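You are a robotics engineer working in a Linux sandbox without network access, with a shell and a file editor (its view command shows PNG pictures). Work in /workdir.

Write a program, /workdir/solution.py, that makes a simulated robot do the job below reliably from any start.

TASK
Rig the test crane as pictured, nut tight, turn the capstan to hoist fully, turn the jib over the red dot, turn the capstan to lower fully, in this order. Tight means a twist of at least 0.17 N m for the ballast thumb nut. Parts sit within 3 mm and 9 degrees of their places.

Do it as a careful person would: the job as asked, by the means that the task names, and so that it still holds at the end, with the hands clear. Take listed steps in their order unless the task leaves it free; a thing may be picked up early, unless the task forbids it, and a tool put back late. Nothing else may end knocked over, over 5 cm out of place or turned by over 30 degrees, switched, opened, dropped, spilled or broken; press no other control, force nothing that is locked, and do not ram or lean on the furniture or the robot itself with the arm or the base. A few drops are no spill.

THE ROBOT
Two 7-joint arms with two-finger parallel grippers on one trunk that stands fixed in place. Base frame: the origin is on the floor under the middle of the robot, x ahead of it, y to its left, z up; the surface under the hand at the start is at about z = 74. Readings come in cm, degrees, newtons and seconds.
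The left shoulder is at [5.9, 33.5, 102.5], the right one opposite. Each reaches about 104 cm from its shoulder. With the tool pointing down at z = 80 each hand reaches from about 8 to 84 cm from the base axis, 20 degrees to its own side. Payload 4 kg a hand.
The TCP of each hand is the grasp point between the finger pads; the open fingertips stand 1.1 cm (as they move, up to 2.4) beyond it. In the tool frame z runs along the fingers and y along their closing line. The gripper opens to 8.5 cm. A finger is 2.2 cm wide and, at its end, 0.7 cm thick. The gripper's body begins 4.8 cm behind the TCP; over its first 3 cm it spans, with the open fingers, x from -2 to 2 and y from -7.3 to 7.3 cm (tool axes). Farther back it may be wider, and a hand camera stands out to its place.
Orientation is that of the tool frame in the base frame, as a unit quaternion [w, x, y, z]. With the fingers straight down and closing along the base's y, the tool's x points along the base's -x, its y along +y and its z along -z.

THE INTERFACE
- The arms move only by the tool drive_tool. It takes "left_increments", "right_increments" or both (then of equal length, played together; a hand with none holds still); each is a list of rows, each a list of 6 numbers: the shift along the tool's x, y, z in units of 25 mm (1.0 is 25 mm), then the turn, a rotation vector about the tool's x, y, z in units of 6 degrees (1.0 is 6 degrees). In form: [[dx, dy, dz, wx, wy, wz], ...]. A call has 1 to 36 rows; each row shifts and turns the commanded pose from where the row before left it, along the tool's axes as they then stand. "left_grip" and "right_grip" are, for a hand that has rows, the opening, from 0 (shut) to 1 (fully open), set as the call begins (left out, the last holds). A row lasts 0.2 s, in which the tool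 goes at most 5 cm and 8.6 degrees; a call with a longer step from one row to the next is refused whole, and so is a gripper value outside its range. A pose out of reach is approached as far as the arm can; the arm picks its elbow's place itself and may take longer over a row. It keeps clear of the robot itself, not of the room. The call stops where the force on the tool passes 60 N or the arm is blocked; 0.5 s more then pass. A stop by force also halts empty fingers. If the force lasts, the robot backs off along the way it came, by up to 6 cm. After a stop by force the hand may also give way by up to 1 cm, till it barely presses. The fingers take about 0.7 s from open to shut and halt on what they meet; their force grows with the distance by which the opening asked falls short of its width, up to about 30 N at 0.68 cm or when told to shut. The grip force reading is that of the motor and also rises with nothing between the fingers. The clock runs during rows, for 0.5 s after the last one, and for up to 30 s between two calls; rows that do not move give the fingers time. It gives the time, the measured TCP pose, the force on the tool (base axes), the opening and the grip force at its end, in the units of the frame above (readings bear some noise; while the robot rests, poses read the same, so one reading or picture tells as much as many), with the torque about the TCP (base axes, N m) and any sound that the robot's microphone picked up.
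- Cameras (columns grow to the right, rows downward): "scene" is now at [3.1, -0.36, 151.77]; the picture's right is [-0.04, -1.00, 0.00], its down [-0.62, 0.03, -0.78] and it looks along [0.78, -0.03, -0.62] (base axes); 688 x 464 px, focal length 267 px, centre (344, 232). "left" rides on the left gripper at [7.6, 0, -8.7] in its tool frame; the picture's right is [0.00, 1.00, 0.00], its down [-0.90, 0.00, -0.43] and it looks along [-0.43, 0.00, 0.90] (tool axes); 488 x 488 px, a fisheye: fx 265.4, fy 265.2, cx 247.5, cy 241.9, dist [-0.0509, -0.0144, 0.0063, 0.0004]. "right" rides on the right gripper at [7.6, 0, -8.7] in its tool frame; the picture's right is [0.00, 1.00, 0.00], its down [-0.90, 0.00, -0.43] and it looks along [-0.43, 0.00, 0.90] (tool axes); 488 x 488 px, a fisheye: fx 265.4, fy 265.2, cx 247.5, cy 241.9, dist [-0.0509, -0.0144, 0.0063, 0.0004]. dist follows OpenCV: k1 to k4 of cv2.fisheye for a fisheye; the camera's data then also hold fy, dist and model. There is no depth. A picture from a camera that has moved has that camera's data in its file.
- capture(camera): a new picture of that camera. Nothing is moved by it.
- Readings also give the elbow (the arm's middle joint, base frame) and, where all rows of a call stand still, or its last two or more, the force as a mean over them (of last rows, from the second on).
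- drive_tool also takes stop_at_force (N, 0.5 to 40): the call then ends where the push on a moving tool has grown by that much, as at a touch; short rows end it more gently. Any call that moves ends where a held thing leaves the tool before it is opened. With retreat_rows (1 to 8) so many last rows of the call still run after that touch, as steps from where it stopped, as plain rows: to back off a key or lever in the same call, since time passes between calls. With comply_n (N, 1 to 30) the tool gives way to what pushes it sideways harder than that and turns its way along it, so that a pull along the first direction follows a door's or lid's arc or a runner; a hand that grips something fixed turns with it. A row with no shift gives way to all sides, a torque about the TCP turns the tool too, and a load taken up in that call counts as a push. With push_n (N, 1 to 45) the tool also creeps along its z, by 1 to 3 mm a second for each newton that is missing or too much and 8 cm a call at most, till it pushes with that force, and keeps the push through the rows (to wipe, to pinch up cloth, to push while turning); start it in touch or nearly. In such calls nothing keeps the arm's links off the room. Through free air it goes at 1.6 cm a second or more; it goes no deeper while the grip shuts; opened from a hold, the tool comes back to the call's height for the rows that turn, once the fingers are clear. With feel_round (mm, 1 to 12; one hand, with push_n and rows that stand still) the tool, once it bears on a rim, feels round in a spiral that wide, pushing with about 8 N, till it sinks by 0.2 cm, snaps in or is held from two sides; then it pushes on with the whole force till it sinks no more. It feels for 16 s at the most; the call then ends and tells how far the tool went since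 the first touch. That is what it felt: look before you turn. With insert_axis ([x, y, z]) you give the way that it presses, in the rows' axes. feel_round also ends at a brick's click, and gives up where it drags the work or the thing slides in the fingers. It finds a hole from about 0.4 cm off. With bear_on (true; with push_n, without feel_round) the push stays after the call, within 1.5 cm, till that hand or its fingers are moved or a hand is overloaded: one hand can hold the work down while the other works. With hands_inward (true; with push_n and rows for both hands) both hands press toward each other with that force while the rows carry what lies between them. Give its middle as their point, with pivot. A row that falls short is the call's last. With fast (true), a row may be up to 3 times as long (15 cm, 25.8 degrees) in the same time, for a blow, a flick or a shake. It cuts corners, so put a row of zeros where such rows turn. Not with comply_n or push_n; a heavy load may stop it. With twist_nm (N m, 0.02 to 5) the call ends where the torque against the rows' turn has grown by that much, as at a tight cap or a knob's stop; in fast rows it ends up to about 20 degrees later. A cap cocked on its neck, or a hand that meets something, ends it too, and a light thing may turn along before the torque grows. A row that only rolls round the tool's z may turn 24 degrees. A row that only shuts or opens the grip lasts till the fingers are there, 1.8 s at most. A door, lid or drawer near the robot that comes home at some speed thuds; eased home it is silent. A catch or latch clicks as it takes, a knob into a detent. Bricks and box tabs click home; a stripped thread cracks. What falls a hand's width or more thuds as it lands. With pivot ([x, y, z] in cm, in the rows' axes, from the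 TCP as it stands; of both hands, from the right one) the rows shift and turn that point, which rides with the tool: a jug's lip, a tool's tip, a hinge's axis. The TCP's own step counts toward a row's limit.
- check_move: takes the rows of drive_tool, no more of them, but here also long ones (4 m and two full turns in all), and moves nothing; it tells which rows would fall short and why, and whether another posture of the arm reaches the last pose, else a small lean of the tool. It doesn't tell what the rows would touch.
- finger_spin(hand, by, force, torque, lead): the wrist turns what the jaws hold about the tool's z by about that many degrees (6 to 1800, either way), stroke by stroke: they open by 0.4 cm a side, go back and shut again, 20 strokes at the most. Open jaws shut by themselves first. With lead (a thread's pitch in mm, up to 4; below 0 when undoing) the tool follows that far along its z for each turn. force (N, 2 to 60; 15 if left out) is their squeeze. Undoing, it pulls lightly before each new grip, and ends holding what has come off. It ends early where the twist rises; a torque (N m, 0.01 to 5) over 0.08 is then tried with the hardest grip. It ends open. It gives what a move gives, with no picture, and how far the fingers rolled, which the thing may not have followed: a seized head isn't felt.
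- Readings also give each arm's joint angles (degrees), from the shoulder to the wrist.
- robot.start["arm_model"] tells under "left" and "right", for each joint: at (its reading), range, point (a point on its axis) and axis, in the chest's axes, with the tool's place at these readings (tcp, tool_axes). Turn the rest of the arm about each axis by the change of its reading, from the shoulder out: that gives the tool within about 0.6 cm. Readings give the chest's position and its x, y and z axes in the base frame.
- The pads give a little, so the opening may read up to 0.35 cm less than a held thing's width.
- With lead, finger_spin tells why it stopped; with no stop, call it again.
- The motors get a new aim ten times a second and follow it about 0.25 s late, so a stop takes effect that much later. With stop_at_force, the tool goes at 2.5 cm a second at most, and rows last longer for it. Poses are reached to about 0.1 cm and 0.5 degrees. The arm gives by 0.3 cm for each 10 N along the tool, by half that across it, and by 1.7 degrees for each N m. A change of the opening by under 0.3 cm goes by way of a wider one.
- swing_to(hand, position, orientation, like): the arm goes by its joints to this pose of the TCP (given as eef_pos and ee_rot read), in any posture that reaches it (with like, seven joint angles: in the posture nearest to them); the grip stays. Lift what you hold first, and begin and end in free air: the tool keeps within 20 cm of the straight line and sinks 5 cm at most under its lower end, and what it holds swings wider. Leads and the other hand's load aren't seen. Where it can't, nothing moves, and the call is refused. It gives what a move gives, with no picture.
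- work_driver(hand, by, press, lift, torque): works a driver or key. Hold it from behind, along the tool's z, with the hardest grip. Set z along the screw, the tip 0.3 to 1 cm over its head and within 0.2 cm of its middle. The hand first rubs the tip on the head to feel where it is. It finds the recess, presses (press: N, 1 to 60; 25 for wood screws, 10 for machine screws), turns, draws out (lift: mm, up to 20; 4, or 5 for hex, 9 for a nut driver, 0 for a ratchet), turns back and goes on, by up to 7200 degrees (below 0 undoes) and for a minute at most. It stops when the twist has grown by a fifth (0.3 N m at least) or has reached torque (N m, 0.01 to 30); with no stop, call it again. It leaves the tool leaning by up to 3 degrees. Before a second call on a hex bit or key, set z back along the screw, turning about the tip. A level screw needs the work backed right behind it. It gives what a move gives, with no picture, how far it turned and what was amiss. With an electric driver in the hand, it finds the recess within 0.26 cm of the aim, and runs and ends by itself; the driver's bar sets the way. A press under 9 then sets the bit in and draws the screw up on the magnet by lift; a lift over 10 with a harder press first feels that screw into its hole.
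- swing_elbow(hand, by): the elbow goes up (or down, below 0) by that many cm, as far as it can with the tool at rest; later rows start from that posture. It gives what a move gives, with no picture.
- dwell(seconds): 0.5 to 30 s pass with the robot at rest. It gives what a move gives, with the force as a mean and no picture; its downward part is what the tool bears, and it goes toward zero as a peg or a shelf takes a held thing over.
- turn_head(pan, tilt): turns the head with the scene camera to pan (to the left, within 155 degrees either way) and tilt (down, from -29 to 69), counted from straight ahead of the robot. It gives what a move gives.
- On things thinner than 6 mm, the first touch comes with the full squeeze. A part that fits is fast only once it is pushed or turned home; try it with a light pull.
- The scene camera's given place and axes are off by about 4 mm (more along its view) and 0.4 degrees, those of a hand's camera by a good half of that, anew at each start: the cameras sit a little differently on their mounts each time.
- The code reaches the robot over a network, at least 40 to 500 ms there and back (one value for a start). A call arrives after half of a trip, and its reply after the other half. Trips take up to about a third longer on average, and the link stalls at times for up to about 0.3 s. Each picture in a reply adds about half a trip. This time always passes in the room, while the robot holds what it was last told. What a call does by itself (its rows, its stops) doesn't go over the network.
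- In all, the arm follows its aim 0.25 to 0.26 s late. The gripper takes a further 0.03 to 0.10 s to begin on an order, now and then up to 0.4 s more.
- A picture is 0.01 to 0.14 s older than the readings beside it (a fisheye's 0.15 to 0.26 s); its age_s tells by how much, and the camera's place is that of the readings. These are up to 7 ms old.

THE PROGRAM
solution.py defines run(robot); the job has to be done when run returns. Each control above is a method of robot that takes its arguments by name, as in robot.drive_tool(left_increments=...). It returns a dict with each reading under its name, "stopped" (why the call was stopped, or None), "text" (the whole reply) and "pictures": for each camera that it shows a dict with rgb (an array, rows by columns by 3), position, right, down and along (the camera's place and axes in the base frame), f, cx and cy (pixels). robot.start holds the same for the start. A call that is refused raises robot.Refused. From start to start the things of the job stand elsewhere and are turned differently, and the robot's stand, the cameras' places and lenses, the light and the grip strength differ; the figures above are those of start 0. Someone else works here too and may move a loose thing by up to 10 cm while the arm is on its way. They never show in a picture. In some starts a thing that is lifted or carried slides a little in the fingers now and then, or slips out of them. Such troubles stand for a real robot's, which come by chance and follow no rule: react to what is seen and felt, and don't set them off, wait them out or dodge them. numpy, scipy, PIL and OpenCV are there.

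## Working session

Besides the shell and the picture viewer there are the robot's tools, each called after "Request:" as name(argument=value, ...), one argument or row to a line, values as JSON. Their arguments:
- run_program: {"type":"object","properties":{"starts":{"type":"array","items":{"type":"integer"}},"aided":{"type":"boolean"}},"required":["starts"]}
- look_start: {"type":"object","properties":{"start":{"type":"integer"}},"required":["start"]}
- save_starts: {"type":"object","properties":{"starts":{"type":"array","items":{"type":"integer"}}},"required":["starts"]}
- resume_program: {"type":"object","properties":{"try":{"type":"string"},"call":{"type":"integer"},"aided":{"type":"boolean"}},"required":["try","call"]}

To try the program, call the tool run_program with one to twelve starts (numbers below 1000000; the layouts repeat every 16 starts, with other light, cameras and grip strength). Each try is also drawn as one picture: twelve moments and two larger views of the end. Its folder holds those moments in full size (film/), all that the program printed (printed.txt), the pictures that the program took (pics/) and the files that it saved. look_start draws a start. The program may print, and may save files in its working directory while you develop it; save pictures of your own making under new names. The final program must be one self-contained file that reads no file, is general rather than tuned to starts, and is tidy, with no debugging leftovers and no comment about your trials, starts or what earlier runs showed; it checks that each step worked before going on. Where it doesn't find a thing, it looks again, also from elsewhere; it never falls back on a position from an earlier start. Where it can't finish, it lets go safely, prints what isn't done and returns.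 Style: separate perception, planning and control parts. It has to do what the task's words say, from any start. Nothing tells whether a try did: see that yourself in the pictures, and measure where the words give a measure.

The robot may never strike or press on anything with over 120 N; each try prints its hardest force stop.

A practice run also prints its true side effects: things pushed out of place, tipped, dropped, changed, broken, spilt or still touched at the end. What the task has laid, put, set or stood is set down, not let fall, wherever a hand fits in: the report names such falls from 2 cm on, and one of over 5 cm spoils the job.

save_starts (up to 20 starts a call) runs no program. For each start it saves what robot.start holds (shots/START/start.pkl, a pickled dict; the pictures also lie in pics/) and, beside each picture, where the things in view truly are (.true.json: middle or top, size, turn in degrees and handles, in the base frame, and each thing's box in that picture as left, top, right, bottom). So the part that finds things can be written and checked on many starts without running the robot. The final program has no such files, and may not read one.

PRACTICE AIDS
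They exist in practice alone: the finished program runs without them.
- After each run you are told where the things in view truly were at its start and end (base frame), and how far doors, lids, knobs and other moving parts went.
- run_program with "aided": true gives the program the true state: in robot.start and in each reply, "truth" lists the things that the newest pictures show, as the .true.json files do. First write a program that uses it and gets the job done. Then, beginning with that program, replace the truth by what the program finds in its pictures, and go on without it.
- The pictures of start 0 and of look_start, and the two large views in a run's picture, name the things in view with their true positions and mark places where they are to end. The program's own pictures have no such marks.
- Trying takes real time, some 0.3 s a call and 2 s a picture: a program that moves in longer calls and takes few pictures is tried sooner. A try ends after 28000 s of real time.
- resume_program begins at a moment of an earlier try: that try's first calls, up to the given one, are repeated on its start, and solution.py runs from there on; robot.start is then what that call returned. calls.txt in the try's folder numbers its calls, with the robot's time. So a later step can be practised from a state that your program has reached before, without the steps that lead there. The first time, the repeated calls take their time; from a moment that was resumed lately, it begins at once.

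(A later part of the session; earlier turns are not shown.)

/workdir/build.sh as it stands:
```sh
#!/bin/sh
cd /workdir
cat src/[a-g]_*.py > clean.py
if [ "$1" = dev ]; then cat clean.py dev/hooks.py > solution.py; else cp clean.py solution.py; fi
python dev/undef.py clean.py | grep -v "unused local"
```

```bash
cd /workdir && cat src/c_vision.py; grep -h "finger_spin" runs/020_start1*/log.txt | sed 's/ j\[[^]]*\]//' | cut -c1-420
```

```text
# =============================================================================
# Perception: pictures, and the fitting of shapes to them.
# =============================================================================

MAP_SPACING = 0.2
FAINTEST_SPOT = 0.05


def ramp(value, zero, one):
    return np.clip((value - zero) / (one - zero), 0, 1)


def colour_evidence(rgb):
    """For each colour of the shapes, how much each pixel speaks for it (above 0) or against it."""
    image = cv2.GaussianBlur(rgb.astype(np.float32), (0, 0), 0.6) + 2
    red, green, blue = image.transpose(2, 0, 1)
    light = image.mean(2)
    hue, warmth = (green - blue) / np.maximum(red - blue, 1), (red - blue) / red
    pallor = image.min(2) / image.max(2)
    around = cv2.medianBlur(light.clip(0, 255).astype(np.uint8), 41) + np.float32(2)
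    filled = cv2.morphologyEx(light, cv2.MORPH_CLOSE, cv2.getStructuringElement(cv2.MORPH_ELLIPSE, (17, 17)))
    contrast = cv2.GaussianBlur(np.abs(light - cv2.GaussianBlur(light, (0, 0), 1.5)), (0, 0), 1.5) / light
    yellow = ramp(hue + warmth, 1.13, 1.27) * ramp(warmth, 0.12, 0.2) * ramp(hue, 0.4, 0.5) * ramp(hue, 1.25, 1.1)
    greenness = ramp((green - np.maximum(red, blue)) / (green + 6), 0.03, 0.13)
    blueness = (blue - red) / (blue + 10)
    cast = np.median(blueness[(pallor > 0.6) & (light > 20) & (light < 240)])
    least = image.min(2)
    whiter = least / (cv2.medianBlur(least.clip(0, 255).astype(np.uint8), 101) + np.float32(2))
    bright = ramp(pallor, 0.6, 0.75) * ramp(whiter, 1.15, 1.45) * ramp(light, 100, 140)
    paper = cv2.dilate(ramp(pallor, 0.6, 0.7) * ramp(light, 110, 150), np.ones((3, 3)))
    return {
        "yellow": 2 * yellow - 1,
        "brass": 2 * np.maximum(yellow, 0.7 * ramp(light, 215, 240)) - 1,
        "red": 2 * ramp(hue, 0.35, 0.2) * ramp((red - green) / (red + 10), 0.25, 0.4) - 1,
        "green": 2 * greenness - 1,
        "not green": 1.5 - 2.5 * greenness,
        "blue": 2 * ramp(blueness - cast, 0.22, 0.33) - 1,
        "white": ramp(pallor, 0.55, 0.7) * ramp(light / around, 0.9, 1.3) * 1.5 - 0.5 - greenness,
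        "roof": 2 * cv2.morphologyEx(bright, cv2.MORPH_OPEN, np.ones((5, 5))) - 1,
        "black": 2 * ramp(light / around, 0.88, 0.6) * ramp(pallor, 0.3, 0.5) - 1,
        "speck": 3 * ramp(light / filled, 0.8, 0.55) * ramp(pallor, 0.35, 0.55) - 1,
        "bore": 24 * ramp(light / filled, 0.8, 0.55) - 12,
        "dim": ramp(light / around, 1.0, 0.8) - 0.5 - greenness - yellow,
        "striped": 3.5 * ramp(contrast, 0.01, 0.06) - 0.3,
        "print": 1.5 * paper * cv2.dilate(ramp(contrast, 0.03, 0.08), np.ones((15, 15))) - 0.5,
    }


def edge_evidence(image):
    """The edge through each pixel, as a vector at twice the angle of its normal and at most 1 long."""
    soft = cv2.GaussianBlur(image, (0, 0), 0.7)
    dx, dy = cv2.Sobel(soft, -1, 1, 0, scale=1 / 8), cv2.Sobel(soft, -1, 0, 1, scale=1 / 8)
    energy = (dx * dx + dy * dy).sum(2)
    return np.stack([(dx * dx - dy * dy).sum(2), 2 * (dx * dy).sum(2)]) / (energy + 0.03 ** 2)


def spot_evidence(image):
    """How much each pixel is the middle of a small dark spot; a dark line doesn't count."""
    def at_scale(blur):
        light = cv2.GaussianBlur(np.log(image.mean(2) + 0.06), (0, 0), blur)
        xx, yy, xy = (cv2.Sobel(light, -1, *order, scale=0.3 * blur ** 2) for order in ((2, 0), (0, 2), (1, 1)))
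        return (xx + yy) / 2 - np.hypot((xx - yy) / 2, xy)

    return (at_scale(2.0) + at_scale(3.2)) / 2


def lookup(image, pixels, blend=cv2.INTER_LINEAR):
    pixels = np.asarray(pixels, np.float32)
    return cv2.remap(image, pixels[..., 0], pixels[..., 1], blend, borderMode=cv2.BORDER_REPLICATE)


@dataclass
class Mount:
    """Where a camera sits on what carries it."""
    frame: np.ndarray


class View:
    """A picture and the pose of the camera's carrier; width is the opening of the fingers in it."""

    def __init__(self, picture, carrier, mount, width=None):
        self.carrier, self.mount = carrier, mount
        self.focal = np.array([picture["f"], picture.get("fy", picture["f"])])
        self.centre = np.array([picture["cx"], picture["cy"]])
        self.fisheye = picture["dist"] if picture.get("model") == "fisheye" else None
        self.image = picture["rgb"].astype(np.float32) / 255
        self.colours = colour_evidence(picture["rgb"])
        self.edges, self.spots = edge_evidence(self.image), spot_evidence(self.image)
        self.in_front = [] if width is None else [Thing(gripper(round(width, 1)), carrier)]

    @property
    def frame(self):
        return self.carrier @ self.mount.frame

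    @property
    def eye(self):
        return self.frame[:3, 3]

    def project(self, points):
        frame = self.frame
        x, y, z = np.moveaxis((points - frame[:3, 3]) @ frame[:3, :3], -1, 0)
        if self.fisheye is None:
            scale = 1 / np.maximum(z, 1e-3)
        else:
            radial = np.sqrt(x * x + y * y) + 1e-9
            angle = np.minimum(np.arctan2(radial, z), 1.3)
            scale = angle * np.polyval([*self.fisheye[::-1], 1], angle * angle) / radial
        return self.centre + self.focal * np.stack([x * scale, y * scale], -1)

    def linearise(self, points):
        """The points' pixels, and how these move for each cm along the base's axes."""
        pixels = self.project(points + 0.01 * np.eye(4, 3)[:, None])
        return pixels[3], 100 * (pixels[:3] - pixels[3]).transpose(1, 0, 2)

    def sees(self, points, things=()):
        """Which of the points lie in the picture, hidden neither by the hand nor by the things."""
        pixels = self.project(points)
        seen = ((pixels > 4) & (pixels < np.array(self.image.shape[1::-1]) - 5)).all(-1)
        if self.fisheye is not None:
            seen &= np.linalg.norm(pixels - self.centre, axis=-1) < 0.95 * self.focal[0]
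        offsets = points - self.eye
        offsets = offsets - 0.08 * unit(offsets)
        for thing in [*self.in_front, *things]:
            if seen.any():
                seen[seen] = thing.blocks(self.eye, offsets[seen]) > 1
        return seen

    def eyes(self, poses):
        return np.einsum("kji,kj->ki", poses[:, :3, :3], self.eye - poses[:, :3, 3])

    def outline(self, shape, poses, others):
        """The edge points that show of a shape in each of the poses: which pose, the point, its pixel,
        how that moves, the edge's normal in the picture and whether it is a rim."""
        which, edge, rim = shape.outline(self.eyes(poses))
        points, tangents = np.einsum("nij,nkj->kni", poses[which, :3, :3], shape.edges[edge, :2])
        points = points + poses[which, :3, 3]
        seen = self.sees(points, others)
        pixels, moves = self.linearise(points[seen])
        along = unit(np.einsum("ni,nij->nj", tangents[seen], moves))
        return which[seen], points[seen], pixels, moves, along[:, ::-1] * (-1, 1), rim[seen]

    def find_edges(self, pixels, normals, reach):
        """How far along its normal the best edge lies from each pixel, and how strong it is."""
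        offsets = np.arange(-reach - 1, reach + 1.01, 0.5)
        lines = pixels[:, None] + offsets[:, None] * normals[:, None]
        beside = normals[:, None, ::-1] * (-1, 1)
        profiles = np.mean([lookup(self.image, lines + k * beside, cv2.INTER_CUBIC) for k in (-1, 0, 1)], 0)
        slope = 2 * np.linalg.norm(ndimage.gaussian_filter1d(profiles, 1.0, 1, order=1, mode="nearest"), axis=-1)
        before, here, after = slope[:, :-2], slope[:, 1:-1], slope[:, 2:]
        merit = ((here >= before) & (here > after)) * here * np.exp(-(offsets[1:-1] / reach) ** 2)
        best = np.arange(len(pixels)), merit.argmax(1)
        fraction = (before - after)[best] / np.minimum((before - 2 * here + after)[best], -1e-9) / 2
        return offsets[1:-1][best[1]] + fraction.clip(-1, 1) / 2, here[best] * (merit[best] > 0)


def gather(image, pixels, moves, offsets):
    """The image's values at each pixel (rows) once its point is shifted by each offset (columns)."""
    columns, rows = (np.float32(pixels[:, axis, None]) + np.float32(moves[:, :, axis]) @ np.float32(offsets.T)
                     for axis in (0, 1))
    pieces = [cv2.remap(image, columns[i:i + 30000], rows[i:i + 30000], cv2.INTER_LINEAR)
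              for i in range(0, len(rows), 30000)]
    return np.concatenate(pieces) if pieces else rows


def rate(shape, poses, view, others, offsets):
    """The evidence for a shape in each of the poses (rows), shifted by each of the offsets (columns).
    Also, for the first of them, what was found and what was sought of its colour, rim and area."""
    def total(which, weights, values):
        return np.float32((which == np.arange(len(poses))[:, None]) * weights) @ values

    which, patch, areas = shape.faces(view.eyes(poses))
    points = np.einsum("nij,nj->ni", poses[which, :3, :3], shape.patches[patch, 0]) + poses[which, :3, 3]
    seen = view.sees(points, others)
    scores, tally = np.zeros((len(poses), len(offsets))), np.zeros((3, 2))
    tally[2] = areas[seen].sum(), areas.sum()
    for colour in set(shape.colours[patch[seen]]) - {""}:
        mine = seen & (shape.colours[patch] == colour)
        found = total(which[mine], areas[mine], gather(view.colours[colour], *view.linearise(points[mine]), offsets))
        scores += found
        if colour in shape.cues:
            tally[0] += (found[0, 0] + areas[mine].sum()) / 2, areas[mine].sum()
    which, _, pixels, moves, normals, rim = view.outline(shape, poses, others)
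    doubled = normals[:, 0] ** 2 - normals[:, 1] ** 2, 2 * normals.prod(1)
    edges = sum(gather(image, pixels, moves, offsets) * np.float32(part[:, None])
                for image, part in zip(view.edges, doubled))
    tally[1] = edges[rim, 0].sum(), rim.sum()
    weight = 0.3 * shape.radius * shape.spacing
    return scores + total(which, weight, edges - np.float32(0.1 + 0.3 * rim[:, None])), tally


@dataclass
class Match:
    """How well pictures bear out a thing: a score, and the shares found of its colour, rim and area."""
    thing: Thing
    score: float
    colour: float
    rim: float
    shown: float


def judge(thing, views, others):
    scores, tallies = zip(*(rate(thing.shape, thing.pose[None], view, others, np.zeros((1, 3))) for view in views))
    found, sought = np.sum(tallies, 0).T
    return Match(thing, float(np.sum(scores)), *(found / (sought + 1e-6)))


def slack(shift, height, tilt, yaw):
    """How far a pose may be off, as standard deviations along and about the base's axes."""
    return np.array([shift, shift, height, tilt, tilt, yaw], float)


def adjust(things, slacks, views, others, reaches, mount=None, axes=np.eye(3)):
    """Shift and turn the things, and the mount if one is given, till their outlines lie on the edges
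    in the views. reaches says how far off edges are looked for in each round (pixels)."""
    count = len(things) + (mount is not None)
    spread = np.concatenate([*slacks, *([slack(0.3, 0.3, 0.5, 0.5)] if mount else [])])
    gone, six_axes = np.zeros(6 * count), np.kron(np.eye(2), axes)
    for reach in reaches:
        slopes, gaps, weights = [np.zeros((0, 6 * count))], [np.zeros(0)], [np.zeros(0)]
        for view, (index, thing) in itertools.product(views, enumerate(things)):
            rest = [*others, *things[:index], *things[index + 1:]]
            _, points, pixels, moves, normals, rim = view.outline(thing.shape, thing.pose[None], rest)
            if not len(points):
                continue
            gap, strength = view.find_edges(pixels, normals, reach)
            pull = np.einsum("nij,nj->ni", moves, normals)
            slope = np.zeros((len(points), count, 6))
            slope[:, index] = np.c_[pull, np.radians(np.cross(points - thing.middle, pull))] @ six_axes
            if mount is not None:
                slope[:, -1] = -np.c_[pull, np.radians(np.cross(points - view.eye, pull))] \
                    @ np.kron(np.eye(2), view.carrier[:3, :3])
            slopes.append(slope.reshape(len(points), -1))
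            gaps.append(gap)
            weights.append(ramp(strength, 0.006, 0.04) * np.where(rim, 1.0, 0.4))
        slope, gap, weight = map(np.concatenate, (slopes, gaps, weights))
        change = np.zeros(6 * count)
        for _ in range(8):
            trust = weight / (1 + ((gap - slope @ change) / (reach / 5)) ** 2)
            change = np.linalg.solve(slope.T @ (slope * trust[:, None]) + np.diag(spread ** -2),
                                     slope.T @ (trust * gap) - gone / spread ** 2)
        gone += change
        things = [thing.moved(six_axes @ part) for thing, part in zip(things, change.reshape(-1, 6))]
        if mount is not None:
            mount.frame = nudged(mount.frame, change[-6:])
    return things


def grid(span, spacing):
    """Level offsets that cover a square."""
    ticks = np.arange(-round(span / spacing), round(span / spacing) + 1) * spacing
    return np.stack(np.meshgrid(ticks, ticks, 0.0, indexing="ij"), -1).reshape(-1, 3)


def slide(shape, poses, view, others, span):
    """Each of the poses shifted level, within a span, to where the view bears it out best; and the scores."""
    poses = np.array(poses)
    for spacing in (max(span / 5, shape.spacing), shape.spacing / 2):
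        offsets = grid(span, spacing)
        scores, _ = rate(shape, poses, view, others, offsets)
        poses[:, :3, 3] += offsets[scores.argmax(1)]
        span = 0.6 * spacing
    return poses, scores.max(1)


def unexplained(view, points, known):
    """Which of the points show in the view with no known thing in front of them or behind them."""
    free = view.sees(points)
    for thing in known:
        free[free] = np.isinf(thing.blocks(view.eye, points[free] - view.eye))
    return free


def level_map(view, image, centre, span, height):
    """A square of points on a level at that height, and the image's values at them."""
    points = grid(span, MAP_SPACING) + (centre[0], centre[1], height)
    side = round(np.sqrt(len(points)))
    return points, lookup(image, view.project(points).reshape(side, side, 2))


def blobs(view, colour, centre, span, height, known):
    """Middles and areas of the unexplained patches of a colour, as they fall on a level; largest first."""
    points, values = level_map(view, view.colours[colour], centre, span + 5, height)
    marked = values > 0
    marked[marked] = unexplained(view, points[marked.ravel()], known)
    marked = ndimage.binary_opening(marked, np.ones((2, 2)))
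    labels = (ndimage.label(ndimage.binary_dilation(marked, np.ones((3, 3))))[0] * marked).ravel()
    counts = np.bincount(labels)
    sums = np.stack([np.bincount(labels, column) for column in points.T], -1)
    found = [(sums[i] / counts[i], counts[i] * MAP_SPACING ** 2) for i in np.argsort(-counts) if i and counts[i]]
    return [(spot, area) for spot, area in found if np.abs(spot[:2] - centre[:2]).max() < span]


def is_witness(view, point, first):
    """Whether a view is near enough to a point, and far enough round from the first, to tell how far off it is."""
    return np.linalg.norm(view.eye - point) < 42 and angle_between(view.eye - point, first.eye - point) > 12


def specks(views, centre, span, known):
    """Where the unexplained dark spots of the first view are in space, by the other views that show them
    too; the clearest first."""
    first, heights = views[0], TABLE + np.arange(0.3, 5.4, 0.15)
    points, values = level_map(first, first.spots, centre, span, TABLE + 2.5)
    peaks = (values == cv2.dilate(values, np.ones((7, 7)))) & (values > FAINTEST_SPOT)
    points = points[peaks.ravel()][np.argsort(-values[peaks])]
    found = []
    for point in points[unexplained(first, points, known)][:20]:
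        line = first.eye + np.outer((heights - first.eye[2]) / (point[2] - first.eye[2]), point - first.eye)
        support, witnesses = np.zeros(len(line)), np.zeros(len(line))
        for view in views[1:]:
            if is_witness(view, point, first):
                seen = view.sees(line, known)
                support += seen * lookup(view.spots, view.project(line)[None])[0].clip(0, 4 * FAINTEST_SPOT)
                witnesses += seen
        support /= witnesses + 0.3
        if support.max() > FAINTEST_SPOT:
            found.append((support.max(), line[support.argmax()]))
    return [point for _, point in sorted(found, key=lambda pair: -pair[0])]
316 t=474.1 cpu=0.0 fit>tighten>spin finger_spin r by=720.0 lead=1.0 torque=0.24 -> [57.51, -3.41, 87.44, 0.4, 0.24, 270.16] F[0.2, 0.2, -0.1] M[-0.02, -0.01, -0.03] w3.58 fingers rolled: 720.0|strokes: 5
321 t=530.4 cpu=0.0 fit>tighten>spin finger_spin r by=720.0 lead=1.0 torque=0.24 -> [57.42, -3.44, 87.21, 0.24, 0.57, 270.0] F[0.2, 0.9, 0.0] M[-0.03, 0.01, 0.01] w3.67 fingers rolled: 720.0|strokes: 5
323 t=579.8 cpu=0.0 fit>tighten>spin finger_spin r by=720.0 lead=1.0 torque=0.24 -> [57.48, -3.43, 87.08, -0.2, 0.36, -55.54] F[0.3, -0.6, -0.4] M[0.03, 0.0, 0.02] w3.58 fingers rolled: 536.0|strokes: 5|stopped: the twist at the wrist rose to the torque asked for
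370 t=615.5 cpu=0.0 fit>tighten>spin finger_spin r by=720.0 lead=1.0 torque=0.24 -> [62.51, -3.47, 87.44, 0.65, 0.32, 269.6] F[0.2, -0.8, -0.7] M[0.01, 0.04, -0.01] w3.71 fingers rolled: 720.0|strokes: 5
372 t=671.4 cpu=0.0 fit>tighten>spin finger_spin r by=720.0 lead=1.0 torque=0.24 -> [62.51, -3.49, 87.07, 0.0, -0.0, 270.16] F[-0.5, 0.4, 0.2] M[-0.02, -0.02, -0.03] w3.71 fingers rolled: 720.0|strokes: 5
374 t=722.4 cpu=0.0 fit>tighten>spin finger_spin r by=720.0 lead=1.0 torque=0.24 -> [62.54, -3.56, 86.81, 0.07, 0.09, -77.5] F[1.0, -0.4, 0.8] M[0.01, -0.01, -0.05] w3.63 fingers rolled: 562.0|strokes: 5|stopped: the twist at the wrist rose to the torque asked for
```

```bash
cd /workdir && ./build.sh && cmp solution.py clean.py && grep -n "open(\|pickle\|truth\|_log\|TODO" solution.py; wc -l solution.py; cp solution.py dev/solution_021.py
```

```text
unused globals ['run']
long lines []
1207:    def is_open(self, start, goal, load, margin, floor=TABLE):
1216:            if self.is_open(*across, load, CLEARANCE + self.world.doubt, LOWEST_TRAVEL):
1217:                return [*across, goal] if self.is_open(across[1], goal, bare, 0.1) else None
1295:                    and room.is_open(backed(lifted, 4), lifted, hand(opening), 0.1)):
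2230 solution.py
```

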